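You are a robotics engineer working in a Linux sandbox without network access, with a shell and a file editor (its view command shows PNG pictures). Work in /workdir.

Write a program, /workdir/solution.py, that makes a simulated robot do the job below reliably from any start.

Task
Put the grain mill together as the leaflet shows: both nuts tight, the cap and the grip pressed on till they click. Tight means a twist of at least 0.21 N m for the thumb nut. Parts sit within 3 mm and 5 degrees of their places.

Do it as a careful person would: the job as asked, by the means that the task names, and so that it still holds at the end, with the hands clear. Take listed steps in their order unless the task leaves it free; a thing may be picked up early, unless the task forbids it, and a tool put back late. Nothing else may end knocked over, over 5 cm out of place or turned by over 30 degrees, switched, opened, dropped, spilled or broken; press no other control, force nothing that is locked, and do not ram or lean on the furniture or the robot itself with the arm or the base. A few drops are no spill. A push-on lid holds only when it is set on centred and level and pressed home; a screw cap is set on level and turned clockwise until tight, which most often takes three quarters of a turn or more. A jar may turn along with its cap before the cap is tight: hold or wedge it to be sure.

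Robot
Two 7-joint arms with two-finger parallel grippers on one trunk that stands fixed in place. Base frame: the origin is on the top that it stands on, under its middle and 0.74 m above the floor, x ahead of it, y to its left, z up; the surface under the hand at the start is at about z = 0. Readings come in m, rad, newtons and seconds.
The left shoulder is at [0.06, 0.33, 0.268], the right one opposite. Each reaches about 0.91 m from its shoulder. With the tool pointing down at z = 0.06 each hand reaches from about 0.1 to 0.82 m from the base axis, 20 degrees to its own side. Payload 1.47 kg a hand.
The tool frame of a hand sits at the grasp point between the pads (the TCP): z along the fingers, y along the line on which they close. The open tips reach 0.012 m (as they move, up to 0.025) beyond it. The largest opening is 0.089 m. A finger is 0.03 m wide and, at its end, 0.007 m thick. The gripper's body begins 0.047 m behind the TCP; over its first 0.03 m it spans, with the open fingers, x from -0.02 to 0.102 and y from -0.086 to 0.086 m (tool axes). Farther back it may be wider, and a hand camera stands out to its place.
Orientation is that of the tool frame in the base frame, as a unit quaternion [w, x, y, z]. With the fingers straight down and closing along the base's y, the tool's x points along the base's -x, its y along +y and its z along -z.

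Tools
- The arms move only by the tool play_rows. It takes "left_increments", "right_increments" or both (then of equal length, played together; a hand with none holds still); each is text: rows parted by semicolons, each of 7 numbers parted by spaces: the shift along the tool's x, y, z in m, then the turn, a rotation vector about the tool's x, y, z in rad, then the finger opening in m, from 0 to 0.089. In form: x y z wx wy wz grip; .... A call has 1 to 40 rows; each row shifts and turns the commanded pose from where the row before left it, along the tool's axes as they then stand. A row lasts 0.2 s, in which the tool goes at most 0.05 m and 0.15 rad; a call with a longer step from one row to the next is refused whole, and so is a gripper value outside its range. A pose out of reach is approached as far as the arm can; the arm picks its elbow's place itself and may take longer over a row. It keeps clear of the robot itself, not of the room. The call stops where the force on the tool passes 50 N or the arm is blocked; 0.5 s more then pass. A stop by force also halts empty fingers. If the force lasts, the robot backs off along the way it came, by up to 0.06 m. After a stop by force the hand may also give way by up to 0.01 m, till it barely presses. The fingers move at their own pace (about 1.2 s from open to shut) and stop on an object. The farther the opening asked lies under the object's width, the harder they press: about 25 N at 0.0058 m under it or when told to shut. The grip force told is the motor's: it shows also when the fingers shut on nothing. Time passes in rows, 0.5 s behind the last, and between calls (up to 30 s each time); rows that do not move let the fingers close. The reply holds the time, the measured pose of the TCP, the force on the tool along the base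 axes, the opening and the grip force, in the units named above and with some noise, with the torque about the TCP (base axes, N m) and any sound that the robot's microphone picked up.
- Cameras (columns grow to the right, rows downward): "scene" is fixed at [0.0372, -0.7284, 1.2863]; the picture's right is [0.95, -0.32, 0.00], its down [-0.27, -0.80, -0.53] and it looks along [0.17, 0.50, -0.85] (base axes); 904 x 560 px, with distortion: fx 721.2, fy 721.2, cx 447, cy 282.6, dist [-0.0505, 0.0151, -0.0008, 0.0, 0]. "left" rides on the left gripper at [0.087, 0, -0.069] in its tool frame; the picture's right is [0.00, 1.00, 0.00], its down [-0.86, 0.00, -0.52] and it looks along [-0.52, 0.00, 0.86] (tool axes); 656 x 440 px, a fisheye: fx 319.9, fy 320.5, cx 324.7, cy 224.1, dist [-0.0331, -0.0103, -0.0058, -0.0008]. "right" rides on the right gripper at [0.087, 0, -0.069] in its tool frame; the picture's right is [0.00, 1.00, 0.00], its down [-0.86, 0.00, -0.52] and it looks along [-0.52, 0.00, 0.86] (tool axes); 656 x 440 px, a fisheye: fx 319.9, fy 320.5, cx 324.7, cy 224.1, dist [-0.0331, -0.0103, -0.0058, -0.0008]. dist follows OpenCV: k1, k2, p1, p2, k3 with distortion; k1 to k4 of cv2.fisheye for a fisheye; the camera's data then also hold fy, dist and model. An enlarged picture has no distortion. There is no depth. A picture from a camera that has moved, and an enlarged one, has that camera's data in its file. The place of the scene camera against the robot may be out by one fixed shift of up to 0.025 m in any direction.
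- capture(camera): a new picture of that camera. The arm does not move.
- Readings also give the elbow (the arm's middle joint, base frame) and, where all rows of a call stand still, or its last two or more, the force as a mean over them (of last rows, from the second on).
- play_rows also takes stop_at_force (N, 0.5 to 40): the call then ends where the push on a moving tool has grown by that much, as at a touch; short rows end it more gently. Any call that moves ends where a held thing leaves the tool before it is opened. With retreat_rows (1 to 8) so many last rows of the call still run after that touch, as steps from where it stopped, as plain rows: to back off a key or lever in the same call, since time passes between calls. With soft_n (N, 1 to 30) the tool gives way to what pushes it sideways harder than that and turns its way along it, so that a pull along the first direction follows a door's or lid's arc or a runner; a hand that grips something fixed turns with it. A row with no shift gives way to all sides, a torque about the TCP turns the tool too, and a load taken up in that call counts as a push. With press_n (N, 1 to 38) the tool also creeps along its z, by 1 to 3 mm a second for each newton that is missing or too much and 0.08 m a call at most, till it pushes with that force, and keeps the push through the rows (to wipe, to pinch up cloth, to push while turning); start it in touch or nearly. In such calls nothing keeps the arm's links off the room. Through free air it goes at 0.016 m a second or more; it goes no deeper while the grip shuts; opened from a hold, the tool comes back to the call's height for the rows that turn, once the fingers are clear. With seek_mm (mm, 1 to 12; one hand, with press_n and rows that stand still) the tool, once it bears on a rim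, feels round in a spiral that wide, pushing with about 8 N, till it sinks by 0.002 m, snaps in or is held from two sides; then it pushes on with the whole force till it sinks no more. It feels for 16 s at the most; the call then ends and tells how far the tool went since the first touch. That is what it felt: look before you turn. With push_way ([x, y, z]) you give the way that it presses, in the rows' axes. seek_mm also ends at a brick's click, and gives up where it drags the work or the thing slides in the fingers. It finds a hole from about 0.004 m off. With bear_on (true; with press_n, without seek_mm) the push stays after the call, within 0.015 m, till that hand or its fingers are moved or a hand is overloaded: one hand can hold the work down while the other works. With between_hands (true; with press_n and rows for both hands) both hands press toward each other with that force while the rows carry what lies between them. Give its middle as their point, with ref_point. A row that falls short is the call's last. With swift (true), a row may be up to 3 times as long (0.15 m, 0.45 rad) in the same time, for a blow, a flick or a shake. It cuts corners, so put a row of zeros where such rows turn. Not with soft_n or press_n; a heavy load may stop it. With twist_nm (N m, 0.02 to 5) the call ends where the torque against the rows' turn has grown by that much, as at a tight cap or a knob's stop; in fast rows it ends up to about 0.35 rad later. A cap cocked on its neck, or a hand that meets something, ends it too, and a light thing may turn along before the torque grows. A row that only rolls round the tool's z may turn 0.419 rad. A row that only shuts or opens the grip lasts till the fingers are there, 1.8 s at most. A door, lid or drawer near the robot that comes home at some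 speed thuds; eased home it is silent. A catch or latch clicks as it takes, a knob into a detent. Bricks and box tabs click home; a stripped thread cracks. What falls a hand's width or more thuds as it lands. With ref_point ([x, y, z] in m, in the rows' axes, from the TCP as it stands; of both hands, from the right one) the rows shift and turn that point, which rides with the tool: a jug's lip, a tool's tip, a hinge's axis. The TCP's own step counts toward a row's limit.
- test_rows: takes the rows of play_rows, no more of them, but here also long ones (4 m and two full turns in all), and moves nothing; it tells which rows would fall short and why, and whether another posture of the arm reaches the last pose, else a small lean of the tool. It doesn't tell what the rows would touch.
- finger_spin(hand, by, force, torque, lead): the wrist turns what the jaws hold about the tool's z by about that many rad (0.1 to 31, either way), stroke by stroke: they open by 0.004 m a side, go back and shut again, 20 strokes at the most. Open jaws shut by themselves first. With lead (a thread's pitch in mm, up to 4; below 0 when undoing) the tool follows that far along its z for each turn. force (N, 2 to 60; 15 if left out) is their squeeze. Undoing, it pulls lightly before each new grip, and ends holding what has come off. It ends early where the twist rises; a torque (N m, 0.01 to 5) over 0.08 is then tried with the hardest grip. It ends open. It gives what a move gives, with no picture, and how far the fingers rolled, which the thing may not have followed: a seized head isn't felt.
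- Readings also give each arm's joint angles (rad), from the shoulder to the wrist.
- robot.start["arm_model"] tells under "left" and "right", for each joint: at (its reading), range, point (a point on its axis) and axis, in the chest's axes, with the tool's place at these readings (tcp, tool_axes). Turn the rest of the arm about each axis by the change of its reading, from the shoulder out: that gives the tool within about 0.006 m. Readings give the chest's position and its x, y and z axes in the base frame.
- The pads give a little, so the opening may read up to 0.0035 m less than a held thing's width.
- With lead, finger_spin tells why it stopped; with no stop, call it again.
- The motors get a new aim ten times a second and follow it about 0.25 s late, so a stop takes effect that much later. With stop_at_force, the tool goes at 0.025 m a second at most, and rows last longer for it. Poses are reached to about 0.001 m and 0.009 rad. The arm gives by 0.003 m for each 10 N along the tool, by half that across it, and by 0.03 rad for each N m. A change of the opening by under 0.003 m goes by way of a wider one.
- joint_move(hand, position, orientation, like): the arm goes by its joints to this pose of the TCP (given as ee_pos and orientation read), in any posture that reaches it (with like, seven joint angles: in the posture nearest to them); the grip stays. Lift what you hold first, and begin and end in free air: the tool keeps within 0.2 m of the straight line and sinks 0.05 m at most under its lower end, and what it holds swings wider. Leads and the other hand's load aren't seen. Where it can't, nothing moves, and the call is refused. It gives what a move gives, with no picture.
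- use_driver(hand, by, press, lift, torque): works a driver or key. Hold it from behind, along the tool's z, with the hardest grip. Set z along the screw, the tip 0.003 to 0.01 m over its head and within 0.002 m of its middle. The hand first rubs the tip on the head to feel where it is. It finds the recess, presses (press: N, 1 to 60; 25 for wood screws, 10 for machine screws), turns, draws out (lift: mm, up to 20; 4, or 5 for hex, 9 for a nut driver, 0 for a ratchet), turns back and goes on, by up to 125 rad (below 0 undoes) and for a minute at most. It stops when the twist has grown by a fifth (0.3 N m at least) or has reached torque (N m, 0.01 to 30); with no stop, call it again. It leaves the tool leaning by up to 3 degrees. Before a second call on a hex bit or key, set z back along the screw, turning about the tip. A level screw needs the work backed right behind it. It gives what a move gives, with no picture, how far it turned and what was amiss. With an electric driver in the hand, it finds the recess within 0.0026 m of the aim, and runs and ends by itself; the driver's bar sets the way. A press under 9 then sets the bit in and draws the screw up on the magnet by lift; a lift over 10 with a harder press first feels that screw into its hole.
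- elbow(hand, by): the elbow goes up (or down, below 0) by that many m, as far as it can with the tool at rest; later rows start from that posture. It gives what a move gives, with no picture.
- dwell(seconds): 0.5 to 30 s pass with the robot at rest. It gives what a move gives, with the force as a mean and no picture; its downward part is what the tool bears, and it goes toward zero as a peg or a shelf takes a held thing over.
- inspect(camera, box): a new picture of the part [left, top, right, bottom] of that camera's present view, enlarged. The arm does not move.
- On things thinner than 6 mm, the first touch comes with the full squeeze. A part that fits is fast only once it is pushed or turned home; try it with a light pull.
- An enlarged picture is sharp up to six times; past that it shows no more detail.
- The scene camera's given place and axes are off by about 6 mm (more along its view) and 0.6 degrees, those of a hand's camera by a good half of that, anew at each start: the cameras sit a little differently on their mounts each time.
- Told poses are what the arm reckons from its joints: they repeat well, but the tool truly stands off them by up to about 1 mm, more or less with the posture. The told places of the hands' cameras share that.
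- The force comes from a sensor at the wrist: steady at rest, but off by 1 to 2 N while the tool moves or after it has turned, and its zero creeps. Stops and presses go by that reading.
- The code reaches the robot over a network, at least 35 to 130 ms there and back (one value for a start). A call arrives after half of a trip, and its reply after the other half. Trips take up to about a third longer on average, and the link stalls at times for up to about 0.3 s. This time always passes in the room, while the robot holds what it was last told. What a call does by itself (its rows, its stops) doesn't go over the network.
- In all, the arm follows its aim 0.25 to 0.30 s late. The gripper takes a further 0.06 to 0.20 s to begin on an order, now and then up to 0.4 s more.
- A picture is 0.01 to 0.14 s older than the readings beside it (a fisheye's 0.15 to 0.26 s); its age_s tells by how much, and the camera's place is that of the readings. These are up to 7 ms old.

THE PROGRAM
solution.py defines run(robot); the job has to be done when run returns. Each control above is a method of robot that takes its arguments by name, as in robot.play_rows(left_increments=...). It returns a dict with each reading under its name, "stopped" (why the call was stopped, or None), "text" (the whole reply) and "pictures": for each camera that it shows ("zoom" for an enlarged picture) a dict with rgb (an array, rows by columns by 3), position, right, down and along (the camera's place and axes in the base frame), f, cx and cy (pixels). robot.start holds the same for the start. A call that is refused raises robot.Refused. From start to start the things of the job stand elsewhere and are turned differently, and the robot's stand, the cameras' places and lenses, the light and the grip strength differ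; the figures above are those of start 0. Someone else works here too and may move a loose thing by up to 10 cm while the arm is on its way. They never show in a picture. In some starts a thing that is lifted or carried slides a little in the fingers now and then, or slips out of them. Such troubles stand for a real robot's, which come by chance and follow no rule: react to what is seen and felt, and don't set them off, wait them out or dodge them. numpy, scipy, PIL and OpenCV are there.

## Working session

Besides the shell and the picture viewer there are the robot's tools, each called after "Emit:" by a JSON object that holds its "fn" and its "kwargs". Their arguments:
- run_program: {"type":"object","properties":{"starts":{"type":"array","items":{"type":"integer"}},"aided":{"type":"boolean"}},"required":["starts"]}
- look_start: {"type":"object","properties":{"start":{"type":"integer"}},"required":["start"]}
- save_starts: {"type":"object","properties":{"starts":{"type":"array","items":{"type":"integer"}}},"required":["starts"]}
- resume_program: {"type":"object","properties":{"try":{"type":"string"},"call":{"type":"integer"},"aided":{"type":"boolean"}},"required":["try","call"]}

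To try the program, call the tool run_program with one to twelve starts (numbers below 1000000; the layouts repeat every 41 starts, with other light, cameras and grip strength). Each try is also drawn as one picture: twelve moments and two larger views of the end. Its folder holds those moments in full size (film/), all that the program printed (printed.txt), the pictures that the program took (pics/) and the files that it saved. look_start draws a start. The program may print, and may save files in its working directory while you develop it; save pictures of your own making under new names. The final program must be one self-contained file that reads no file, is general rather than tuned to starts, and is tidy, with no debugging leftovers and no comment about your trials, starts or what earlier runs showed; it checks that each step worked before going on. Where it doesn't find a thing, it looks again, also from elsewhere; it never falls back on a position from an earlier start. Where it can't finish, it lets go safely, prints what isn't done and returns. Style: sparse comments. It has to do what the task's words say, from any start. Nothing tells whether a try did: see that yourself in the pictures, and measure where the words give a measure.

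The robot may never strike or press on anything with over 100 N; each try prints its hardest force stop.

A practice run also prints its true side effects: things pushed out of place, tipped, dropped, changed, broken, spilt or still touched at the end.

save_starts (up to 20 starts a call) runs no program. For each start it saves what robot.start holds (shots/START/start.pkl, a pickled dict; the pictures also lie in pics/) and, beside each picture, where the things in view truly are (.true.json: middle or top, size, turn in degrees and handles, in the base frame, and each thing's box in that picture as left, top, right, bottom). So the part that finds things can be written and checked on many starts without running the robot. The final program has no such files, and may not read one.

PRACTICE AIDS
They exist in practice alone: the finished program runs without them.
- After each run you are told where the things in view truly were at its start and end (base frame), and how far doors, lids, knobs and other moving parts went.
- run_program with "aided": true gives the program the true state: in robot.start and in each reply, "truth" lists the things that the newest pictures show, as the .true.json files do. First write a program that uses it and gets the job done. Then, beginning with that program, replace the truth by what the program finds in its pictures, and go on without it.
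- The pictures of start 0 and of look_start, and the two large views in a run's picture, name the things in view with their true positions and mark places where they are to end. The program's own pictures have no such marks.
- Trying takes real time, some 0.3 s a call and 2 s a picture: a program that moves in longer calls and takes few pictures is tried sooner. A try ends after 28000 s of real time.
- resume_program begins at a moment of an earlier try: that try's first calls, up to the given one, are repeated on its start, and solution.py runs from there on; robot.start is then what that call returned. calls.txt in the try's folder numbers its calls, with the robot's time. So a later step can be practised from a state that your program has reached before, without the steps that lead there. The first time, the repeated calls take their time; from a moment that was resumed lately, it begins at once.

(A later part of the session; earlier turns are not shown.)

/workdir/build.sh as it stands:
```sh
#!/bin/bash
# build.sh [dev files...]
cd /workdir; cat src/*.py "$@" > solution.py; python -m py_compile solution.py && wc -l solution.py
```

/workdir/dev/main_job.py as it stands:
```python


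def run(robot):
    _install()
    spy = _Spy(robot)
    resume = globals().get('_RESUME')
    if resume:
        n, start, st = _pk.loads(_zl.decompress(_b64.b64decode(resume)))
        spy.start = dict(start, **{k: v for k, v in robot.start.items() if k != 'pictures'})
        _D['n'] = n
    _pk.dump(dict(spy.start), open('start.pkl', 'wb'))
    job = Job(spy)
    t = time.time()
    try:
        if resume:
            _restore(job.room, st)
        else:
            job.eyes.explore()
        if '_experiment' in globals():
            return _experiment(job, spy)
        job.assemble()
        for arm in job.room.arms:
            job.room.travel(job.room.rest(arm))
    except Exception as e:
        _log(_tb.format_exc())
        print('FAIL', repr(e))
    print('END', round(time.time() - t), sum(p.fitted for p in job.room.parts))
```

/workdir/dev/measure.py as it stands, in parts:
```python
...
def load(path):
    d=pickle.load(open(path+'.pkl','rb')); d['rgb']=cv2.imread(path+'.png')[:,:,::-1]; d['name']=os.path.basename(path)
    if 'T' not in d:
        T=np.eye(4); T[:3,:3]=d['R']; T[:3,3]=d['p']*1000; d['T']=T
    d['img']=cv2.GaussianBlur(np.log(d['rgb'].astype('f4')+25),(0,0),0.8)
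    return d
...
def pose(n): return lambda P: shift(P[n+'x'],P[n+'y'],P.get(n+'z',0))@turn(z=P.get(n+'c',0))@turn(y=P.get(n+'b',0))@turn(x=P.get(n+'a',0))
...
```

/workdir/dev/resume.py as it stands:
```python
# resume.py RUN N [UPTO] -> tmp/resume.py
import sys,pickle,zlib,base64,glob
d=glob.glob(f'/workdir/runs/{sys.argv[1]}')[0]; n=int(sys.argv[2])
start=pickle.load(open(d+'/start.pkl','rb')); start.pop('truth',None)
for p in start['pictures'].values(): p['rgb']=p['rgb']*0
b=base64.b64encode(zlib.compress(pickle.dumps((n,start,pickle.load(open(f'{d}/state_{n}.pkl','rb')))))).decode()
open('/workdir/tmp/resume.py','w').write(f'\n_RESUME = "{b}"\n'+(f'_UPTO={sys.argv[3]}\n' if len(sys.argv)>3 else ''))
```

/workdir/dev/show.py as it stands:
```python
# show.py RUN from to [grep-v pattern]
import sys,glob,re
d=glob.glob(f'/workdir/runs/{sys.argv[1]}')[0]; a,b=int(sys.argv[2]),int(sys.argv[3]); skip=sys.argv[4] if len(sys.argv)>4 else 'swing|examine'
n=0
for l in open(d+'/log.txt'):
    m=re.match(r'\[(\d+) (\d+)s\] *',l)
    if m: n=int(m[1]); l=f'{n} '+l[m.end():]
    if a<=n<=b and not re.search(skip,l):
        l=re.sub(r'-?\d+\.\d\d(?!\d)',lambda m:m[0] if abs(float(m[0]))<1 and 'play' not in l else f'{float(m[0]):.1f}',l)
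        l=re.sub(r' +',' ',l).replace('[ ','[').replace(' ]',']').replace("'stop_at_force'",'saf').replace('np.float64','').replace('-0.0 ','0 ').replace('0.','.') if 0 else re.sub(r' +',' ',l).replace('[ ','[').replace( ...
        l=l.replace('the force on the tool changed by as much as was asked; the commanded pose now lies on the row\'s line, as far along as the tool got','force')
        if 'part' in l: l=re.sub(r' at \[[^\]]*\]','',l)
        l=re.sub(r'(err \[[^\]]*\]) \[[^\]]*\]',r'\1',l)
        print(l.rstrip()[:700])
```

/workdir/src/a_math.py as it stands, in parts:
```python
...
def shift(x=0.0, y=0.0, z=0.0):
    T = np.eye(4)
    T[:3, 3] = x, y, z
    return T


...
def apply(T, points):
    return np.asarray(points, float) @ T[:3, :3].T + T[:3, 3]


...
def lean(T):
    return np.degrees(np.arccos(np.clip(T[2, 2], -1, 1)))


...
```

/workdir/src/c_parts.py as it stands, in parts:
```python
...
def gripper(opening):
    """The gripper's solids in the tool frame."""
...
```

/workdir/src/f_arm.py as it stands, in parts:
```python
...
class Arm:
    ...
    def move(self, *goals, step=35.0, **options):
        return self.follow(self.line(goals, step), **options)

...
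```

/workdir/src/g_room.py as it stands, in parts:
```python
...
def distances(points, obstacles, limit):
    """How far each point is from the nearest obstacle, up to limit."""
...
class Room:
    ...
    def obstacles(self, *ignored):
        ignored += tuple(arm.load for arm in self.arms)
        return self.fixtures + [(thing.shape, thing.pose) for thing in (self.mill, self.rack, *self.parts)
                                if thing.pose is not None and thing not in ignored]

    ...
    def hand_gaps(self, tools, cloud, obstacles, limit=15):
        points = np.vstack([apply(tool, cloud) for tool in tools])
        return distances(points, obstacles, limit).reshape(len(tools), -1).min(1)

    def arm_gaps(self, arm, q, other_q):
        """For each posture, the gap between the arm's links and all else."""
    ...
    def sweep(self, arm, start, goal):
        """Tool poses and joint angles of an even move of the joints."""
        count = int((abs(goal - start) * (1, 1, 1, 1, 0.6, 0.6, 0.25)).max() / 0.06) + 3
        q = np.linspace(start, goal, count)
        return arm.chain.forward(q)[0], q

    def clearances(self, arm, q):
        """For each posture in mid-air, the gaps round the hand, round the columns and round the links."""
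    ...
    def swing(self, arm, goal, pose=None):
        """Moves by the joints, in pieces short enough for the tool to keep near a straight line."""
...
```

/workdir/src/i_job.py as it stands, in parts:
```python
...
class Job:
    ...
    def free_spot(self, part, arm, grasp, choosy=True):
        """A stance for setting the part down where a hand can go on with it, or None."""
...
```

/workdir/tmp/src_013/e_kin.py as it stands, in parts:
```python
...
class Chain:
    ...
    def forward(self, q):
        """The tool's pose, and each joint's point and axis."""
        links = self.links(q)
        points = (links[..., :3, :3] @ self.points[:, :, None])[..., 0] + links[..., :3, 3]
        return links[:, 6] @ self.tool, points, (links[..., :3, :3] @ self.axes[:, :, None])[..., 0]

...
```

Emit:
{"fn": "run_program", "kwargs": {"starts": [1,3,4,6,9,2], "aided": true}}

```text
start 1: the program ran to its end; ended at 1340 s after 775 calls; force stops 0; side effects: none; picture: runs/016_start1/film.png
truly, at the start (base frame, m): meal drawer middle [0.272, 0.252, 0.019], turned 113.0 degrees; bearing bush middle [0.39, 0.11, 0.012], turned 67.0 degrees; bed stone middle [0.497, 0.152, 0.009], turned 18.0 degrees; spindle middle [0.243, -0.195, 0.09], turned -79.0 degrees; runner stone middle [0.149, 0.457, 0.01], turned -72.0 degrees; feed worm middle [0.375, 0.004, 0.011], turned -163.0 degrees; stone case middle [0.311, 0.435, 0.027], turned -99.0 degrees; grain hopper middle [0.539, 0.303, 0.023], turned 41.0 degrees; bridge bar middle [0.318, -0.268, 0.026], turned -79.0 degrees; pillar middle [0.259, -0.279, 0.053], turned -79.0 degrees; pillar middle [0.273, -0.352, 0.053], turned -79.0 degrees; crank middle [0.085, -0.199, 0.015], turned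 118.0 degrees; thumb nut middle [0.399, -0.084, 0.008], turned -151.0 degrees; thumb nut middle [0.337, -0.108, 0.008], turned 57.0 degrees; spindle cap middle [0.413, -0.138, 0.008], turned 103.0 degrees; crank grip middle [0.121, -0.038, 0.025], turned 167.0 degrees
truly, at the end (base frame, m): meal drawer middle [0.242, 0.035, 0.027], turned -90.0 degrees; bearing bush middle [0.258, 0.036, 0.062], turned 81.0 degrees; bed stone middle [0.258, 0.035, 0.071], turned 90.0 degrees; spindle middle [0.258, 0.036, 0.13], turned 1.0 degrees; runner stone middle [0.258, 0.036, 0.091], turned -89.0 degrees; feed worm middle [0.258, 0.035, 0.112], turned -179.0 degrees; stone case middle [0.258, 0.035, 0.089], turned -90.0 degrees; grain hopper middle [0.258, 0.035, 0.131], turned -64.0 degrees; bridge bar middle [0.258, 0.036, 0.166], turned -90.0 degrees; pillar middle [0.258, 0.107, 0.115], turned -15.0 degrees; pillar middle [0.258, -0.037, 0.115], turned 135.0 degrees; crank middle [0.259, -0.002, 0.193], turned -89.0 degrees; thumb nut middle [0.258, 0.107, 0.179], turned -134.0 degrees; thumb nut middle [0.258, -0.037, 0.179], turned 49.0 degrees; spindle cap middle [0.258, 0.036, 0.208], turned 163.0 degrees; crank grip middle [0.26, -0.041, 0.221], turned 138.0 degrees
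END 1828 16

start 3: the program ran to its end; ended at 294 s after 148 calls; force stops 0; side effects: mill drawer is still touched; picture: runs/016_start3/film.png
truly, at the start (base frame, m): meal drawer middle [0.446, 0.221, 0.019], turned 86.0 degrees; bearing bush middle [0.303, 0.044, 0.012], turned 172.0 degrees; bed stone middle [0.227, 0.307, 0.009], turned -75.0 degrees; spindle middle [0.244, -0.135, 0.09], turned -92.0 degrees; runner stone middle [-0.003, 0.422, 0.01], turned -67.0 degrees; feed worm middle [-0.045, 0.227, 0.011], turned -178.0 degrees; stone case middle [0.199, 0.452, 0.027], turned -82.0 degrees; grain hopper middle [0.499, 0.41, 0.023], turned -8.0 degrees; bridge bar middle [0.301, -0.222, 0.026], turned -92.0 degrees; pillar middle [0.241, -0.219, 0.053], turned -92.0 degrees; pillar middle [0.238, -0.294, 0.053], turned -92.0 degrees; crank middle [0.359, -0.29, 0.015], turned 85.0 degrees; thumb nut middle [0.023, -0.125, 0.008], turned -121.0 degrees; thumb nut middle [0.098, -0.116, 0.008], turned -179.0 degrees; spindle cap middle [0.11, -0.193, 0.008], turned 59.0 degrees; crank grip middle [0.238, -0.049, 0.025], turned 121.0 degrees
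truly, at the end (base frame, m): meal drawer middle [0.509, 0.214, 0.282], turned 86.0 degrees; bearing bush middle [0.303, 0.044, 0.012], turned 172.0 degrees; bed stone middle [0.227, 0.307, 0.009], turned -75.0 degrees; spindle middle [0.244, -0.135, 0.09], turned -92.0 degrees; runner stone middle [-0.003, 0.422, 0.01], turned -67.0 degrees; feed worm middle [-0.045, 0.227, 0.011], turned -178.0 degrees; stone case middle [0.199, 0.452, 0.027], turned -82.0 degrees; grain hopper middle [0.499, 0.41, 0.023], turned -8.0 degrees; bridge bar middle [0.301, -0.222, 0.026], turned -92.0 degrees; pillar middle [0.241, -0.219, 0.053], turned -92.0 degrees; pillar middle [0.238, -0.294, 0.053], turned -92.0 degrees; crank middle [0.359, -0.29, 0.015], turned 85.0 degrees; thumb nut middle [0.023, -0.125, 0.008], turned -121.0 degrees; thumb nut middle [0.098, -0.116, 0.008], turned -179.0 degrees; spindle cap middle [0.11, -0.193, 0.008], turned 59.0 degrees; crank grip middle [0.238, -0.049, 0.025], turned 121.0 degrees
FAIL Trouble('meal drawer: the left arm cannot go there')
END 515 0

start 4: the program ran to its end; ended at 1319 s after 750 calls; force stops 0; side effects: none; picture: runs/016_start4/film.png
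truly, at the start (base frame, m): meal drawer middle [0.59, 0.151, 0.019], turned 138.0 degrees; bearing bush middle [0.49, -0.038, 0.012], turned 47.0 degrees; bed stone middle [0.253, 0.279, 0.009], turned 144.0 degrees; spindle middle [0.404, -0.194, 0.09], turned -72.0 degrees; runner stone middle [0.181, 0.38, 0.01], turned 59.0 degrees; feed worm middle [0.415, 0.161, 0.011], turned 95.0 degrees; stone case middle [0.382, 0.4, 0.027], turned -73.0 degrees; grain hopper middle [0.656, 0.393, 0.023], turned -27.0 degrees; bridge bar middle [0.488, -0.256, 0.026], turned -72.0 degrees; pillar middle [0.431, -0.275, 0.053], turned -72.0 degrees; pillar middle [0.454, -0.346, 0.053], turned -72.0 degrees; crank middle [0.195, 0.078, 0.015], turned 65.0 degrees; thumb nut middle [0.252, 0.198, 0.008], turned 33.0 degrees; thumb nut middle [0.138, -0.027, 0.008], turned -101.0 degrees; spindle cap middle [0.178, -0.195, 0.008], turned 115.0 degrees; crank grip middle [0.187, -0.096, 0.025], turned -5.0 degrees
truly, at the end (base frame, m): meal drawer middle [0.342, 0.033, 0.027], turned -90.0 degrees; bed stone middle [0.358, 0.035, 0.071], turned 90.0 degrees; spindle middle [0.358, 0.036, 0.13], turned -3.0 degrees; runner stone middle [0.358, 0.036, 0.091], turned 177.0 degrees; feed worm middle [0.358, 0.036, 0.112], turned -6.0 degrees; stone case middle [0.359, 0.035, 0.089], turned 90.0 degrees; grain hopper middle [0.359, 0.036, 0.131], turned -42.0 degrees; bridge bar middle [0.358, 0.035, 0.166], turned 89.0 degrees; pillar middle [0.359, -0.037, 0.115], turned 16.0 degrees; crank middle [0.355, -0.002, 0.193], turned -93.0 degrees; thumb nut middle [0.358, 0.107, 0.179], turned 68.0 degrees; thumb nut middle [0.358, -0.037, 0.179], turned -123.0 degrees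; spindle cap middle [0.358, 0.036, 0.208], turned -79.0 degrees; crank grip middle [0.353, -0.04, 0.221], turned -114.0 degrees
END 1688 16

start 6: the program ran to its end; ended at 241 s after 155 calls; force stops 0; side effects: mill drawer is still touched; picture: runs/016_start6/film.png
truly, at the start (base frame, m): meal drawer middle [0.362, 0.112, 0.019], turned -141.0 degrees; bearing bush middle [0.18, -0.281, 0.012], turned 33.0 degrees; bed stone middle [0.056, 0.112, 0.009], turned 39.0 degrees; spindle middle [0.309, -0.295, 0.09], turned -92.0 degrees; runner stone middle [0.171, 0.089, 0.01], turned -142.0 degrees; feed worm middle [0.521, 0.047, 0.011], turned -131.0 degrees; stone case middle [0.222, 0.32, 0.027], turned 125.0 degrees; grain hopper middle [0.448, 0.274, 0.023], turned -8.0 degrees; bridge bar middle [0.366, -0.382, 0.026], turned -92.0 degrees; pillar middle [0.306, -0.38, 0.053], turned -92.0 degrees; pillar middle [0.303, -0.455, 0.053], turned -92.0 degrees; crank middle [0.098, -0.061, 0.015], turned 64.0 degrees; thumb nut middle [0.375, -0.072, 0.008], turned 161.0 degrees; thumb nut middle [0.148, -0.415, 0.008], turned -46.0 degrees; spindle cap middle [0.441, -0.408, 0.008], turned -81.0 degrees; crank grip middle [0.102, -0.206, 0.025], turned -61.0 degrees
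truly, at the end (base frame, m): meal drawer middle [0.14, -0.066, 0.272], turned 90.0 degrees; bearing bush middle [0.18, -0.281, 0.012], turned 33.0 degrees; bed stone middle [0.056, 0.112, 0.009], turned 39.0 degrees; spindle middle [0.309, -0.295, 0.09], turned -92.0 degrees; runner stone middle [0.171, 0.089, 0.01], turned -142.0 degrees; feed worm middle [0.521, 0.047, 0.011], turned -131.0 degrees; stone case middle [0.222, 0.32, 0.027], turned 125.0 degrees; grain hopper middle [0.448, 0.274, 0.023], turned -8.0 degrees; bridge bar middle [0.366, -0.382, 0.026], turned -92.0 degrees; pillar middle [0.306, -0.38, 0.053], turned -92.0 degrees; pillar middle [0.303, -0.455, 0.053], turned -92.0 degrees; crank middle [0.139, -0.594, 0.015], turned -79.0 degrees; thumb nut middle [0.375, -0.072, 0.008], turned 161.0 degrees; thumb nut middle [0.148, -0.415, 0.008], turned -46.0 degrees; spindle cap middle [0.441, -0.408, 0.008], turned -81.0 degrees; crank grip middle [0.102, -0.206, 0.025], turned -61.0 degrees
FAIL Trouble('meal drawer: no free way to it')
END 366 0

start 9: the program ran to its end; ended at 1306 s after 714 calls; force stops 0; side effects: none; picture: runs/016_start9/film.png
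truly, at the start (base frame, m): meal drawer middle [0.545, 0.147, 0.019], turned -73.0 degrees; bearing bush middle [0.144, -0.157, 0.012], turned 154.0 degrees; bed stone middle [0.228, 0.167, 0.009], turned 35.0 degrees; spindle middle [0.367, -0.218, 0.09], turned -88.0 degrees; runner stone middle [0.124, 0.164, 0.01], turned -125.0 degrees; feed worm middle [0.353, 0.139, 0.011], turned 137.0 degrees; stone case middle [0.301, 0.394, 0.027], turned -108.0 degrees; grain hopper middle [0.498, 0.401, 0.023], turned 165.0 degrees; bridge bar middle [0.43, -0.3, 0.026], turned -88.0 degrees; pillar middle [0.37, -0.302, 0.053], turned -88.0 degrees; pillar middle [0.373, -0.377, 0.053], turned -88.0 degrees; crank middle [0.294, -0.386, 0.019], turned 180.0 degrees; thumb nut middle [0.118, -0.213, 0.008], turned -47.0 degrees; thumb nut middle [0.216, -0.432, 0.008], turned -19.0 degrees; spindle cap middle [0.434, -0.058, 0.008], turned 90.0 degrees; crank grip middle [0.238, -0.182, 0.025], turned -89.0 degrees
truly, at the end (base frame, m): meal drawer middle [0.292, -0.016, 0.027], turned -90.0 degrees; bearing bush middle [0.308, -0.015, 0.062], turned 34.0 degrees; bed stone middle [0.307, -0.015, 0.071], turned 90.0 degrees; spindle middle [0.308, -0.015, 0.13], turned 0.0 degrees; runner stone middle [0.308, -0.015, 0.091], turned -90.0 degrees; feed worm middle [0.307, -0.015, 0.112], turned -90.0 degrees; stone case middle [0.308, -0.015, 0.089], turned 90.0 degrees; grain hopper middle [0.307, -0.015, 0.131], turned 105.0 degrees; bridge bar middle [0.308, -0.015, 0.166], turned -90.0 degrees; pillar middle [0.309, 0.057, 0.115], turned 0.0 degrees; pillar middle [0.308, -0.087, 0.115], turned 15.0 degrees; crank middle [0.308, -0.053, 0.193], turned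 -90.0 degrees; thumb nut middle [0.308, -0.087, 0.179], turned -71.0 degrees; thumb nut middle [0.308, 0.057, 0.179], turned -38.0 degrees; spindle cap middle [0.495, -0.09, 0.011], turned 157.0 degrees; crank grip middle [0.238, -0.182, 0.025], turned -89.0 degrees
FAIL Trouble('spindle cap: no hand can take it')
END 1727 14

start 2: the program ran to its end; ended at 1422 s after 762 calls; force stops 0; side effects: none; picture: runs/016_start2/film.png
truly, at the start (base frame, m): meal drawer middle [0.49, -0.015, 0.019], turned -179.0 degrees; bearing bush middle [0.606, -0.036, 0.012], turned 147.0 degrees; bed stone middle [0.269, 0.286, 0.009], turned -119.0 degrees; spindle middle [0.414, -0.304, 0.09], turned -84.0 degrees; runner stone middle [0.292, 0.074, 0.01], turned -4.0 degrees; feed worm middle [0.36, 0.062, 0.011], turned 48.0 degrees; stone case middle [0.379, 0.257, 0.027], turned 80.0 degrees; grain hopper middle [0.525, 0.321, 0.023], turned -1.0 degrees; bridge bar middle [0.482, -0.382, 0.026], turned -84.0 degrees; pillar middle [0.423, -0.388, 0.053], turned -84.0 degrees; pillar middle [0.431, -0.463, 0.053], turned -84.0 degrees; crank middle [0.287, -0.31, 0.017], turned 149.0 degrees; thumb nut middle [0.483, -0.162, 0.008], turned -121.0 degrees; thumb nut middle [0.281, -0.38, 0.008], turned -148.0 degrees; spindle cap middle [0.159, -0.105, 0.008], turned -44.0 degrees; crank grip middle [0.261, -0.569, 0.025], turned -108.0 degrees
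truly, at the end (base frame, m): meal drawer middle [0.342, -0.114, 0.027], turned -90.0 degrees; bearing bush middle [0.357, -0.114, 0.062], turned 133.0 degrees; bed stone middle [0.358, -0.115, 0.071], turned -90.0 degrees; spindle middle [0.357, -0.115, 0.13], turned -87.0 degrees; runner stone middle [0.358, -0.115, 0.091], turned -177.0 degrees; feed worm middle [0.357, -0.115, 0.112], turned -177.0 degrees; stone case middle [0.359, -0.115, 0.089], turned -90.0 degrees; grain hopper middle [0.359, -0.115, 0.131], turned -90.0 degrees; bridge bar middle [0.357, -0.116, 0.166], turned 90.0 degrees; pillar middle [0.358, -0.044, 0.115], turned 15.0 degrees; pillar middle [0.358, -0.187, 0.115], turned 30.0 degrees; crank middle [0.36, -0.154, 0.193], turned -87.0 degrees; thumb nut middle [0.358, -0.187, 0.179], turned -148.0 degrees; thumb nut middle [0.358, -0.043, 0.179], turned -143.0 degrees; spindle cap middle [0.357, -0.116, 0.208], turned 168.0 degrees; crank grip middle [0.362, -0.192, 0.221], turned -44.0 degrees
END 2092 16
```

```bash
cd /workdir; for s in 1 2 3 4 6 9; do echo "--- $s"; grep -E 'TROUBLE|REFUSED|leant|LOSE|thud' runs/016_start$s/log.txt | cut -c1-260 | uniq -c -f2 | head -14; done
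```

```text
--- 1
      1 [103 172s] TROUBLE meal drawer Trouble('the hand cannot get there') ['fit_drawer', 'fetch', 'pick', 'take', 'go']
      1 [112 186s] TROUBLE meal drawer Lost('it is no longer where it was') ['fit_drawer', 'fetch', 'pick', 'take', 'track']
      1 [119 200s] LOSE meal drawer
--- 2
--- 3
      1 [99 152s] TROUBLE meal drawer Lost('it is no longer where it was') ['fit_drawer', 'fetch', 'make_room', 'move_aside', 'pick', 'take', 'track']
      1 [104 160s] LOSE meal drawer
      4 [120 211s] REFUSED joint_move it found no way there; nothing moved
      1 [120 211s] TROUBLE meal drawer Trouble('the left arm cannot go there') ['fit_drawer', 'fetch', 'make_room', 'move_aside', 'set_down', 'go', 'travel']
      4 [120 211s] REFUSED joint_move it found no way there; nothing moved
      1 [120 211s] TROUBLE meal drawer Trouble('the left arm cannot go there') ['recover', 'recover', 'let_go', 'set_down', 'go', 'travel']
      4 [120 211s] REFUSED joint_move it found no way there; nothing moved
      1 [120 211s] TROUBLE meal drawer Trouble('the left arm cannot go there') ['recover', 'recover', 'let_go', 'set_down', 'go', 'travel']
      4 [120 211s] REFUSED joint_move it found no way there; nothing moved
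      1 [120 211s] TROUBLE meal drawer Trouble('the left arm cannot go there') ['recover', 'recover', 'let_go', 'set_down', 'go', 'travel']
      4 [120 211s] REFUSED joint_move it found no way there; nothing moved
      1 [120 211s] TROUBLE meal drawer Trouble('the left arm cannot go there') ['recover', 'recover', 'let_go', 'set_down', 'go', 'travel']
      4 [120 211s] REFUSED joint_move it found no way there; nothing moved
      1 [120 211s] TROUBLE meal drawer Trouble('the left arm cannot go there') ['recover', 'recover', 'let_go', 'set_down', 'go', 'travel']
--- 4
      1 [242 420s]   . play_rows {} heard: thud
      1 [242 420s] LOSE runner stone
      1 [242 420s] TROUBLE runner stone Lost('it slipped out of the fingers') ['fetch', 'pick', 'move', 'play', 'arrive']
      1 [627 1081s] LOSE crank
      1 [627 1081s] TROUBLE crank Lost('it slipped out of the fingers') ['fetch', 'pick', 'move', 'play', 'arrive']
--- 6
      1 [150 233s] TROUBLE meal drawer Trouble('it does not go into the slot') ['fit_drawer', 'slide_in']
      6 [155 241s] TROUBLE meal drawer Trouble('no free way to it') ['recover', 'recover', 'let_go', 'cheapest']
--- 9
      1 [365 659s] LOSE bridge bar
      1 [365 659s] TROUBLE bridge bar Lost('it slipped out of the fingers') ['fetch', 'pick', 'move', 'play', 'arrive']
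      1 [684 1264s]   . play_rows {} heard: thud | stopped in row 13 (left hand): the held thing left the tool; the commanded pose is now the measured one
      1 [684 1264s] LOSE spindle cap
      1 [684 1264s] TROUBLE spindle cap Lost('it slipped out of the fingers') ['fetch', 'pick', 'move', 'play', 'arrive']
      6 [702 1293s] TROUBLE spindle cap Trouble('no hand can take it') ['fetch', 'make_room']
```

```bash
cd /workdir && python dev/show.py 016_start4 620 640 'examine|swing|judge' | cut -c1-230; echo; python dev/show.py 016_start9 360 378 'examine|swing|judge'| cut -c1-230; echo;  python dev/show.py 016_start9 678 703 'examine|swing|judge|no hand|PLAN spindle cap None|====='| cut -c1-230
```

```text
622 track crank (236.0 -446.0 3.9 h-39.7 l13.9)
623 play right 7 {} True at [250. -458.4 78.8] err [-0.4 -0.4 -0.4] F [0.2 2. 1.2] w 33.6
624 track crank (236.0 -445.1 2.6 h-40.0 l14.4)
625 play right 13 {saf: 6} True at [241.5 -450.4 34.4] err [-0.6 0.1 0.2] F [0. -0.2 -0.1] w 33.6
626 play right 1 {} True at [241.6 -450.5 33.5] err [-0.5 -0.0 -0.7] F [-0.2 -0.3 -0.2] w 21.6
627 . play_rows {} stopped in row 13 (right hand): the held thing left the tool; the commanded pose is now the measured one
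627 LOSE crank
627 TROUBLE crank Lost('it slipped out of the fingers') ['fetch', 'pick', 'move', 'play', 'arrive']
628 play right 1 {} True at [249.3 -457.2 234.9] err [-0.3 -0.5 -2.9] F [-0.1 0. 0.4] w 21.1
629 play right 3 {} True at [249. -456.5 291.7] err [-0.4 -0.2 -2.6] F [0. -0.1 0.3] w 21.1
630 play right 1 {} True at [248.9 -456.8 291.4] err [-0.5 -0.5 -2.9] F [0.1 -0.1 0.3] w 88.8
633 identify crank 0.73 (217.8 -413.7 4.6 h-55.3 l14.0)
634 identify crank 0.75 (218.3 -414.1 5.2 h-55.2 l13.7)
635 identify crank 0.37 (242.9 -483.2 11.8 h127.4 l91.8)
636 identify crank 0.70 (216.7 -413.0 3.2 h-55.6 l14.7)
637 identify crank 0.57 (217.9 -413.7 4.1 h-57.4 l13.3)
638 identify crank 0.76 (218.9 -414.6 6.0 h-55.1 l13.5)
639 identify crank 0.27 (229.8 -464.9 12.0 h131.7 l91.8)
640 identify crank 0.35 (214.1 -446.3 11.6 h-52.4 l95.0)

360 track bridge bar (429.5 -300.0 20.6 h-88.0 l0.2)
361 play right 6 {} True at [429.2 -300.3 87.7] err [-0.4 -0.1 -0.4] F [0.1 -0.1 -0.2] w 36.0
362 track bridge bar (429.3 -300.0 20.6 h-87.9 l0.3)
363 play right 12 {saf: 6} True at [429.6 -299.9 42.4] err [0.4 0.2 -0.8] F [0.1 0. -0.1] w 36.0
364 play right 1 {} True at [429.6 -299.9 42.3] err [0.4 0.2 -0.9] F [-0.1 0. -0.1] w 24.0
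365 . play_rows {} stopped in row 12 (right hand): the held thing left the tool; the commanded pose is now the measured one
365 LOSE bridge bar
365 TROUBLE bridge bar Lost('it slipped out of the fingers') ['fetch', 'pick', 'move', 'play', 'arrive']
366 play right 1 {} True at [429.8 -299.6 208.] err [0.4 0.0 -2.2] F [0.2 -0.3 -0.1] w 24.0
367 play right 3 {} True at [428.3 -299.2 279.8] err [-1.2 -0.0 -2.8] F [-0.2 0.1 -0.2] w 24.0
368 play right 1 {} True at [428.4 -299.2 279.6] err [-1.1 -0.0 -3.0] F [-0.1 0. -0.1] w 88.8
370 track crank (336.9 -385.2 13.1 h-180.0 l20.5)
372 identify bridge bar 0.86 (425.3 -300.6 16.9 h91.8 l1.2)
373 identify bridge bar 0.38 (425.9 -324.0 12.0 h91.9 l0.3)
374 identify bridge bar 0.93 (425.4 -299.3 21.0 h-88.1 l0.6)
375 identify bridge bar 0.38 (424.1 -268.0 9.1 h91.8 l0.3)
377 identify bridge bar 0.93 (425.5 -299.9 21.1 h-88.1 l0.5)
377 ===== bridge bar
377 PLAN bridge bar ('right', 24, 0, 1, 3, -88, -90)

679 track spindle cap (433.4 -58.9 0.25 h150.0 l0.0)
680 play left 7 {} True at [433.5 -58.8 72.4] err [0.1 0.1 0.6] F [-0.5 -0.1 0.1] w 33.5
681 track spindle cap (433.4 -58.9 -0.16 h150.0 l0.0)
682 play left 13 {saf: 6} True at [433.7 -59.4 26.5] err [0.3 -0.5 0.1] F [-0.1 0.1 -0.3] w 33.5
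683 play left 1 {} True at [433.7 -59.4 26.6] err [0.3 -0.5 0.2] F [0.1 -0.2 -0.1] w 22.0
684 . play_rows {} heard: thud | stopped in row 13 (left hand): the held thing left the tool; the commanded pose is now the measured one
684 LOSE spindle cap
684 TROUBLE spindle cap Lost('it slipped out of the fingers') ['fetch', 'pick', 'move', 'play', 'arrive']
685 play left 1 {} True at [431.9 -58.6 270.4] err [-0.0 0.2 -2.8] F [0.2 0. 0.] w 21.2
686 play left 1 {} True at [431.9 -58.2 282.7] err [0.1 0.6 -3.9] F [0.2 0. -0.5] w 21.2
687 play left 1 {} True at [432.1 -58.5 283.2] err [0.3 0.3 -3.4] F [0.2 0.2 0.] w 88.8
691 identify spindle cap 0.69 (496.8 -83.9 9.8 h69.0 l90.5)
692 identify spindle cap 0.42 (392.4 -85.1 10.3 h176.9 l87.5)
693 identify spindle cap 0.40 (392.5 -51.9 11.1 h175.0 l87.0)
694 identify spindle cap 0.40 (392.5 26.8 10.9 h-178.5 l87.4)
695 identify spindle cap 0.64 (496.8 -83.6 11.2 h67.4 l91.1)
696 identify spindle cap 0.30 (392.8 -4.8 9.6 h-157.7 l89.9)
697 identify spindle cap 0.04 (425.0 -58.8 -0.07 h-0.0 l0.0)
698 identify spindle cap 0.30 (393.0 -27.5 10.8 h162.8 l89.9)
699 identify spindle cap 0.17 (164.6 -42.5 76.5 h180.0 l179.4)
700 identify spindle cap 0.15 (298.4 -5.3 208.6 h-90.0 l0.3)
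702 identify spindle cap 0.74 (496.2 -83.4 9.2 h68.6 l91.0)
703 play right 1 {} True at [493.7 -90.8 216.] err [-0.4 -0.0 -0.3] F [-0.1 0.1 0.3] w 88.4
```

```bash
cd /workdir && python dev/show.py 016_start6 120 155 'examine|swing|judge|no free' | cut -c1-250; python dev/show.py 016_start3 108 120 'examine|judge|REFUSED|TROUBLE' | cut -c1-230
```

```text
120 track meal drawer (373.4 97.5 1.4 h38.9 l0.1)
121 play left 7 {} True at [382.4 85.6 73.6] err [-0.5 -0.2 0.1] F [-0.9 -0.6 -1.3] w 88.8
122 track meal drawer (370.6 101.8 0.57 h39.0 l0.0)
123 play left 14 {saf: 6} True at [379.6 91. 28.2] err [-0.4 0.9 0.4] F [-0.5 -0.1 0.3] w 88.8
124 play left 1 {} True at [379.6 91. 28.4] err [-0.4 0.9 0.6] F [-0.3 0.3 0.9] w 81.2
125 play left 13 {} True err [-0.8 1.6 -0.1] F [0.2 0.1 -0.6] w 81.2 part [-164.4 114.8 260.3] [0.1 0.4 129.1]
128 sight_mill 0.00 [0. -0. -0.] [0. -0. -0.]
129 sight_load 0.55 [0.59 -0.22 1.9] [-0.12 -0.26 -0.16] w 81.2
130 play left 5 {} True err [0.4 0.1 -0.5] F [0.9 0. 1.] w 81.2 part [-0.1 -128.2 82.5] [0.1 0. -0.1]
131 sight_load 0.56 [0.54 -0.13 1.9] [-0.15 -0.32 -0.08] w 81.2
132 play left 12 {saf: 6} True err [0.4 -0.5 2.1] F [0.6 -0.1 3.2] w 80.8 part [0.6 -128.0 30.3] [0.7 -0.1 -0.2]
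133 . play_rows {saf: 10} stopped in row 7 (left hand): force
133 play left 7 {saf: 10} False err [-1. -0.6 4.9] F [-0.2 -0.5 0.7] w 80.8 part [0.7 -126.5 13.8] [0.3 0.0 -0.2]
134 . play_rows {saf: 6} stopped in row 4 (left hand): force
134 play left 18 {saf: 6} False err [-49.8 -0.2 5.1] F [-0.1 0.2 0.2] w 80.8 part [0.2 -122.3 14.0] [0.3 0.2 -0.1]
135 . play_rows {saf: 10} stopped in row 3 (left hand): force
135 play left 3 {saf: 10} False err [2.2 -0.7 6.1] F [-1.1 -0.8 0.5] w 80.8 part [0.7 -123.3 13.8] [0.3 0.2 -0.2]
136 . play_rows {saf: 6} stopped in row 3 (left hand): force
136 play left 17 {saf: 6} False err [-50. -0.0 6.3] F [-0.7 -0.3 0.4] w 80.8 part [0.0 -122.6 14.0] [0.2 0.2 -0.2]
137 play left 2 {saf: 10} True err [1.2 -1.1 3.5] F [1.7 0.7 5.7] w 80.8 part [1.1 -124.6 13.5] [-0.1 0.0 -0.1]
138 . play_rows {saf: 6} stopped in row 3 (left hand): force
138 play left 18 {saf: 6} False err [-51.4 -1.1 3.6] F [0.2 -0.2 0.] w 80.8 part [1.1 -124.0 13.6] [0.1 0.2 -0.2]
139 play left 1 {saf: 10} True err [0.3 -2.0 4.9] F [0.1 -0.2 2.2] w 80.8 part [3.8 -125.4 13.7] [-0.0 0.2 -0.2]
140 . play_rows {saf: 6} stopped in row 4 (left hand): force
140 play left 18 {saf: 6} False err [-49.8 -1.5 5.1] F [-0.9 0.7 3.3] w 80.8 part [3.3 -122.4 14.0] [0.2 0.2 -0.1]
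141 . play_rows {saf: 10} stopped in row 3 (left hand): force
141 play left 3 {saf: 10} False err [2.7 -1.3 6.0] F [-1.3 0.3 1.1] w 80.8 part [3.2 -122.9 13.7] [0.2 -0.1 -0.1]
142 . play_rows {saf: 6} stopped in row 3 (left hand): force
142 play left 17 {saf: 6} False err [-49.6 -1.9 5.8] F [-0.8 0. -0.1] w 80.8 part [3.8 -122.2 13.4] [0.1 -0.1 -0.1]
143 play left 2 {saf: 10} True err [0.7 -1.2 3.4] F [1.7 -1.2 5.5] w 80.8 part [2.9 -125.1 13.4] [-0.1 -0.1 0.6]
144 . play_rows {saf: 6} stopped in row 2 (left hand): force
144 play left 18 {saf: 6} False err [-52.2 -1.1 3.3] F [-0.4 0.4 1.] w 80.8 part [2.9 -125.1 13.2] [-0.3 -0.1 0.4]
145 play left 2 {saf: 10} True err [-0.1 -1.6 4.4] F [0.6 -0.8 2.] w 80.8 part [-0.2 -126.0 13.1] [-0.5 -0.1 0.4]
146 . play_rows {saf: 6} stopped in row 4 (left hand): force
146 play left 18 {saf: 6} False err [-49.6 -1.0 4.7] F [-0.6 -0.4 0.7] w 80.8 part [-0.8 -122.4 13.4] [-0.2 -0.1 0.3]
147 play left 2 {saf: 10} True err [0.9 -1.6 5.4] F [1.3 0.5 4.1] w 80.8 part [-0.2 -125.0 12.9] [-0.5 -0.1 0.4]
148 . play_rows {saf: 6} stopped in row 3 (left hand): force
148 play left 18 {saf: 6} False err [-51.8 -1.8 5.3] F [-0.5 0.2 2.6] w 80.8 part [-0.1 -124.9 12.7] [-0.7 -0.1 0.4]
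149 play left 2 {saf: 10} True err [0.7 -2.1 2.7] F [0.2 -0.2 10.2] w 80.8 part [0.4 -125.1 12.7] [-0.1 -0.2 -0.0]
150 . play_rows {saf: 6} stopped in row 3 (left hand): force
150 play left 18 {saf: 6} False err [-52.1 -1.8 2.8] F [0.3 0.5 1.1] w 80.8 part [0.1 -124.8 12.8] [-0.0 -0.1 -0.1]
150 TROUBLE meal drawer Trouble('it does not go into the slot') ['fit_drawer', 'slide_in']
151 play left 1 {} True err [-0.0 -1.7 2.6] F [-1.2 0. -0.8] w 80.8 part [5.4 -122.4 15.8] [-0.0 -0.1 -0.1]
152 play left 1 {} True err [-0.0 -1.6 2.6] F [-0.3 0.3 -0.7] w 80.8 part [1.7 -126.5 16.3] [-0.0 -0.1 -0.1]
153 play left 2 {} True err [-0.4 -2.2 2.9] F [0. 0.2 -1.1] w 80.8 part [2.3 -129.1 30.9] [-0.0 -0.1 -0.1]
154 play left 5 {} True err [-0.6 -1.7 2.7] F [0. 0.1 -0.7] w 80.8 part [1.7 -129.2 85.7] [-0.0 -0.1 -0.1]
155 play left 13 {} True err [-0.5 -0.6 3.2] F [0. -0.1 -0.6] w 80.8 part [0.8 -126.7 239.2] [-0.0 -0.1 -0.1]
155 Traceback (most recent call last):
 File "solution.py", line 2026, in run
 job.assemble()
 ~~~~~~~~~~~~^^
 File "solution.py", line 1869, in assemble
 raise Trouble(f'{part.name}: {trouble}')

108 identify meal drawer 0.63 (497.9 216.2 1.7 h-94.4 l0.4)
109 identify meal drawer 0.43 (247.8 153.8 61.5 h90.2 l0.7)
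110 identify meal drawer 0.25 (471.0 218.3 2.2 h-94.4 l0.4)
111 swing left True [511. 215. 261.] q [0.19 -0.04 0.05 2.0 0. 1.2 -0.28] dq 0.06
112 identify meal drawer 0.74 (498.2 216.1 1.2 h85.6 l0.7)
112 ===== meal drawer
112 PLAN meal drawer None
112 PLAN meal drawer None
112 PLAN meal drawer None
112 PLAN meal drawer None
112 PLAN meal drawer None
112 PLAN meal drawer ('left', 4, 45, 14, 18, -110, 180)
113 swing left True [515. 252. 297.] q [-1.6 0.27 1.9 1.9 -0.27 1.3 -2.8] dq 0.1
115 track meal drawer (496.9 216.7 -0.36 h85.7 l0.6)
116 play left 7 {} True at [514.6 254.1 80.] err [-0.6 0.1 -0.3] F [-0.4 0.1 0.4] w 16.5
117 track meal drawer (497.0 216.5 -0.83 h85.6 l0.8)
118 play left 12 {saf: 6} True at [515.2 253.3 35.1] err [0.2 -0.2 0.4] F [0.2 0.1 0.] w 16.5
119 play left 1 {} True at [515.2 253.4 35.1] err [0.2 -0.1 0.4] F [0. 0.1 0.4] w 4.8
120 play left 13 {} True err [-0.5 -0.4 0.3] F [0. 0.3 -0.8] w 4.8 part [-131.8 288.9 261.6] [0.4 -1.0 175.8]
120 swing left False [477. 396. 222.] q [-1.5 0.32 1.9 1.9 -0.33 1.3 -2.8] dq 1.8
120 swing left False [488. 395. 260.] q [-1.5 0.32 1.9 1.9 -0.33 1.3 -2.8] dq 1.1
120 swing left False [344. 495. 240.] q [-1.5 0.32 1.9 1.9 -0.33 1.3 -2.8] dq 2.0
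120 swing left False [505. 382. 234.] q [-1.5 0.32 1.9 1.9 -0.33 1.3 -2.8] dq 0.84
120 PLAN meal drawer ('left', 4, 42, 7, 19, 110, 0)
120 swing left False [487. 405. 224.] q [-1.5 0.32 1.9 1.9 -0.33 1.3 -2.8] dq 2.1
120 swing left False [462. 342. 213.] q [-1.5 0.32 1.9 1.9 -0.33 1.3 -2.8] dq 1.5
120 swing left False [457. 380. 338.] q [-1.5 0.32 1.9 1.9 -0.33 1.3 -2.8] dq 2.1
120 swing left False [364. 324. 217.] q [-1.5 0.32 1.9 1.9 -0.33 1.3 -2.8] dq 1.6
120 PLAN meal drawer ('left', 4, 45, 13, 18, -30, 180)
120 swing left False [450. 373. 229.] q [-1.5 0.32 1.9 1.9 -0.33 1.3 -2.8] dq 3.0
120 swing left False [414. 328. 201.] q [-1.5 0.32 1.9 1.9 -0.33 1.3 -2.8] dq 1.8
120 swing left False [446. 348. 310.] q [-1.5 0.32 1.9 1.9 -0.33 1.3 -2.8] dq 3.2
120 swing left False [448. 403. 183.] q [-1.5 0.32 1.9 1.9 -0.33 1.3 -2.8] dq 2.2
120 PLAN meal drawer ('left', 4, 45, 17, 18, -150, 180)
120 swing left False [463. 396. 220.] q [-1.5 0.32 1.9 1.9 -0.33 1.3 -2.8] dq 1.4
120 swing left False [500. 339. 235.] q [-1.5 0.32 1.9 1.9 -0.33 1.3 -2.8] dq 1.0
120 swing left False [425. 465. 261.] q [-1.5 0.32 1.9 1.9 -0.33 1.3 -2.8] dq 1.3
120 swing left False [475. 357. 256.] q [-1.5 0.32 1.9 1.9 -0.33 1.3 -2.8] dq 0.78
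120 PLAN meal drawer None
120 PLAN meal drawer None
120 PLAN meal drawer None
120 PLAN meal drawer ('left', 4, 42, 7, 19, 130, 0)
120 swing left False [459. 389. 220.] q [-1.5 0.32 1.9 1.9 -0.33 1.3 -2.8] dq 2.3
120 swing left False [490. 327. 221.] q [-1.5 0.32 1.9 1.9 -0.33 1.3 -2.8] dq 1.9
120 swing left False [361. 257. 250.] q [-1.5 0.32 1.9 1.9 -0.33 1.3 -2.8] dq 2.2
120 swing left False [471. 381. 204.] q [-1.5 0.32 1.9 1.9 -0.33 1.3 -2.8] dq 2.4
120 PLAN meal drawer None
120 PLAN meal drawer None
120 PLAN meal drawer None
120 PLAN meal drawer ('left', 4, 45, 11, 18, -90, 180)
120 swing left False [455. 376. 220.] q [-1.5 0.32 1.9 1.9 -0.33 1.3 -2.8] dq 2.0
120 swing left False [444. 370. 203.] q [-1.5 0.32 1.9 1.9 -0.33 1.3 -2.8] dq 1.2
120 swing left False [439. 357. 180.] q [-1.5 0.32 1.9 1.9 -0.33 1.3 -2.8] dq 2.5
120 swing left False [459. 433. 395.] q [-1.5 0.32 1.9 1.9 -0.33 1.3 -2.8] dq 2.2
120 PLAN meal drawer None
120 PLAN meal drawer None
120 PLAN meal drawer None
120 PLAN meal drawer None
120 swing left False [451. 435. 220.] q [-1.5 0.32 1.9 1.9 -0.33 1.3 -2.8] dq 0.93
120 swing left False [373. 502. 207.] q [-1.5 0.32 1.9 1.9 -0.33 1.3 -2.8] dq 0.85
120 swing left False [477. 365. 228.] q [-1.5 0.32 1.9 1.9 -0.33 1.3 -2.8] dq 0.5
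120 swing left False [374. 392. 216.] q [-1.5 0.32 1.9 1.9 -0.33 1.3 -2.8] dq 1.4
120 Traceback (most recent call last):
 File "solution.py", line 2026, in run
 job.assemble()
 ~~~~~~~~~~~~^^
 File "solution.py", line 1869, in assemble
 raise Trouble(f'{part.name}: {trouble}')
<run_path>.Trouble: meal drawer: the left arm cannot go there
```

View /workdir/runs/016_start3/film.png

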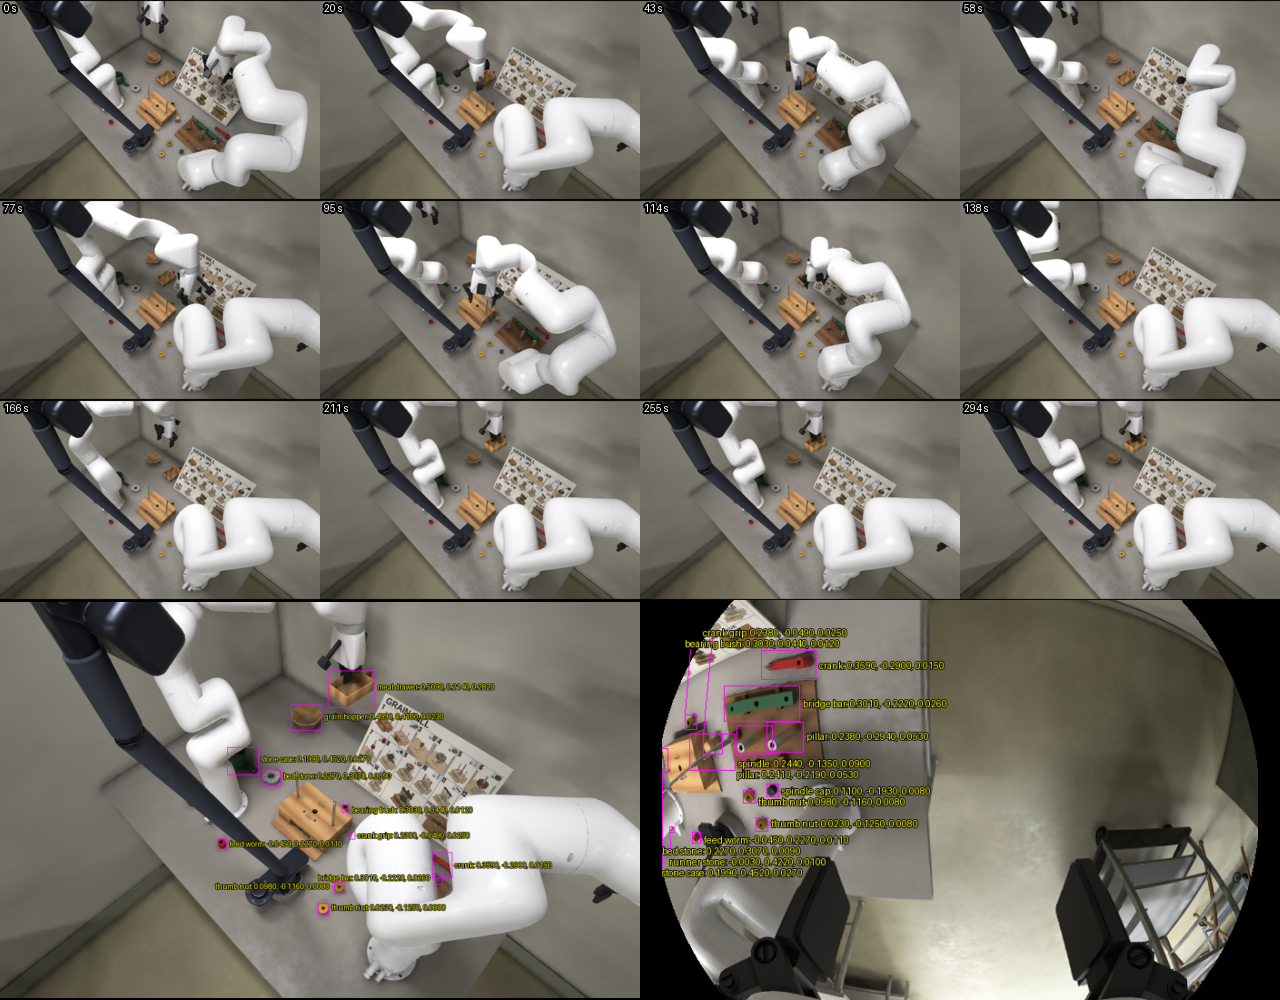

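```bash
cd /workdir && grep -h 'REFUSED' runs/*/log.txt | sed 's/^[^]]*]//' | sort | uniq -c; grep -c REFUSED runs/*/log.txt | grep -v ':0'; grep -n 'test ' runs/016*/log.txt | cut -c1-400; tail -5 runs/016_start3/calls.txt | cut -c1-300; python - <<'E'
import pickle
s=pickle.load(open('/workdir/shots/3/start.pkl','rb')); print(s['arm_model']['left']['range'])
E
```

```text
     28  REFUSED joint_move it found no way there; nothing moved
runs/016_start3/log.txt:28
runs/016_start1/log.txt:90:[103 172s]   test right hand would fall short: row 4, 5, 6, 7, 8, 9, 10, 15, 16, 17, 18, 19, 20 (row 4: the arm would meet the other arm; short by 0.017 m and 0.0 rad; another posture of the arm reaches the last pose)
116 202.9 s play_rows
117 203.2 s inspect
118 206.5 s play_rows
119 207.7 s play_rows
120 210.9 s play_rows
[[-3.05433, 3.05433], [-2.02458, 2.05949], [-3.05433, 3.05433], [-0.05236, 3.15905], [-3.05433, 3.05433], [-1.65806, 3.10669], [-3.05433, 3.05433]]
```

```bash
cd /workdir && python dev/resume.py 016_start3 120 && cat > tmp/x1.py <<'E'

def _experiment(job, robot):
    room = job.room; arm = room.arms[0]
    def gaps():
        P = arm.pose @ arm.hold
        print('load gap', distances(apply(P, arm.load.shape.cloud), room.obstacles(), 300).min().round(), 'tcp', distances(arm.pose[None, :3, 3], room.obstacles(), 300).round(), 'hand', room.hand_gaps([arm.pose], gripper(5).cloud, room.obstacles(), 300).round(), room.arm_gaps(arm, arm.q, room.arms[1].q).round())
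    for k in range(8):
        gaps()
        q0 = arm.q.copy(); p0 = arm.aim.copy()
        q = q0 + (0.3, 0, 0, 0, 0, 0, 0.3)
        ok = arm.swing(arm.chain.forward(q)[0][0], q)
        print(k, p0[:3, 3], ok)
        if ok:
            gaps()
            print('back', arm.swing(p0, q0))
            break
        arm.move(shift(z=15) @ arm.aim)
E
./build.sh dev/hooks.py tmp/resume.py tmp/x1.py dev/main_job.py
```

```text
2051 solution.py
```

Emit:
{"fn": "resume_program", "kwargs": {"try": "016_start3", "call": 120}}

```text
start 3: the program ran to its end; ended at 214 s after 2 calls; force stops 0; side effects: mill drawer is still touched; picture: runs/017_start3/film.png
truly, at the start (base frame, m): meal drawer middle [0.446, 0.221, 0.019], turned 86.0 degrees; bearing bush middle [0.303, 0.044, 0.012], turned 172.0 degrees; bed stone middle [0.227, 0.307, 0.009], turned -75.0 degrees; spindle middle [0.244, -0.135, 0.09], turned -92.0 degrees; runner stone middle [-0.003, 0.422, 0.01], turned -67.0 degrees; feed worm middle [-0.045, 0.227, 0.011], turned -178.0 degrees; stone case middle [0.199, 0.452, 0.027], turned -82.0 degrees; grain hopper middle [0.499, 0.41, 0.023], turned -8.0 degrees; bridge bar middle [0.301, -0.222, 0.026], turned -92.0 degrees; pillar middle [0.241, -0.219, 0.053], turned -92.0 degrees; pillar middle [0.238, -0.294, 0.053], turned -92.0 degrees; crank middle [0.359, -0.29, 0.015], turned 85.0 degrees; thumb nut middle [0.023, -0.125, 0.008], turned -121.0 degrees; thumb nut middle [0.098, -0.116, 0.008], turned -179.0 degrees; spindle cap middle [0.11, -0.193, 0.008], turned 59.0 degrees; crank grip middle [0.238, -0.049, 0.025], turned 121.0 degrees
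truly, at the end (base frame, m): meal drawer middle [0.509, 0.216, 0.28], turned 86.0 degrees; bearing bush middle [0.303, 0.044, 0.012], turned 172.0 degrees; bed stone middle [0.227, 0.307, 0.009], turned -75.0 degrees; spindle middle [0.244, -0.135, 0.09], turned -92.0 degrees; runner stone middle [-0.003, 0.422, 0.01], turned -67.0 degrees; feed worm middle [-0.045, 0.227, 0.011], turned -178.0 degrees; stone case middle [0.199, 0.452, 0.027], turned -82.0 degrees; grain hopper middle [0.499, 0.41, 0.023], turned -8.0 degrees; bridge bar middle [0.301, -0.222, 0.026], turned -92.0 degrees; pillar middle [0.241, -0.219, 0.053], turned -92.0 degrees; pillar middle [0.238, -0.294, 0.053], turned -92.0 degrees; crank middle [0.359, -0.29, 0.015], turned 85.0 degrees; thumb nut middle [0.023, -0.125, 0.008], turned -121.0 degrees; thumb nut middle [0.098, -0.116, 0.008], turned -179.0 degrees; spindle cap middle [0.11, -0.193, 0.008], turned 59.0 degrees; crank grip middle [0.238, -0.049, 0.025], turned 121.0 degrees
load gap 21.0 tcp [102.] hand [51.] [63.]
0 [515.01 252.49 297.22] True
load gap 27.0 tcp [95.] hand [69.] [73.]
back True
```

```bash
cd /workdir && cat > tmp/x1.py <<'E'

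def _experiment(job, robot):
    room = job.room; arm = room.arms[0]
    goal = job.free_spot(arm.load, arm, arm.grasp, False)
    print(arm.q, goal.q, goal.leg[0][:3, 3])
    route = room.route(arm, goal.q)
    print(route)
    tgt = [*route, goal.q][0]
    tools, qs = room.sweep(arm, arm.q, tgt)
    cl = room.clearances(arm, qs)
    q0 = arm.q.copy(); p0 = arm.aim.copy()
    for k in (len(qs) - 1, len(qs) // 2, len(qs) // 4, len(qs) // 8, 1):
        ok = arm.swing(tools[k], qs[k])
        print(k, tools[k][:3, 3].round(), round(lean(tools[k])), qs[k], cl[:, :k + 1].min(1).round(), ok)
        if ok:
            print(arm.q, 'back', arm.swing(p0, q0))
    for k in range(4, len(qs), 4):
        print(k, arm.swing(tools[k], qs[k]), tools[k][:3, 3].round(), cl[:, k].round(), end=' | ')
E
./build.sh dev/hooks.py tmp/resume.py tmp/x1.py dev/main_job.py
```

```text
2052 solution.py
```

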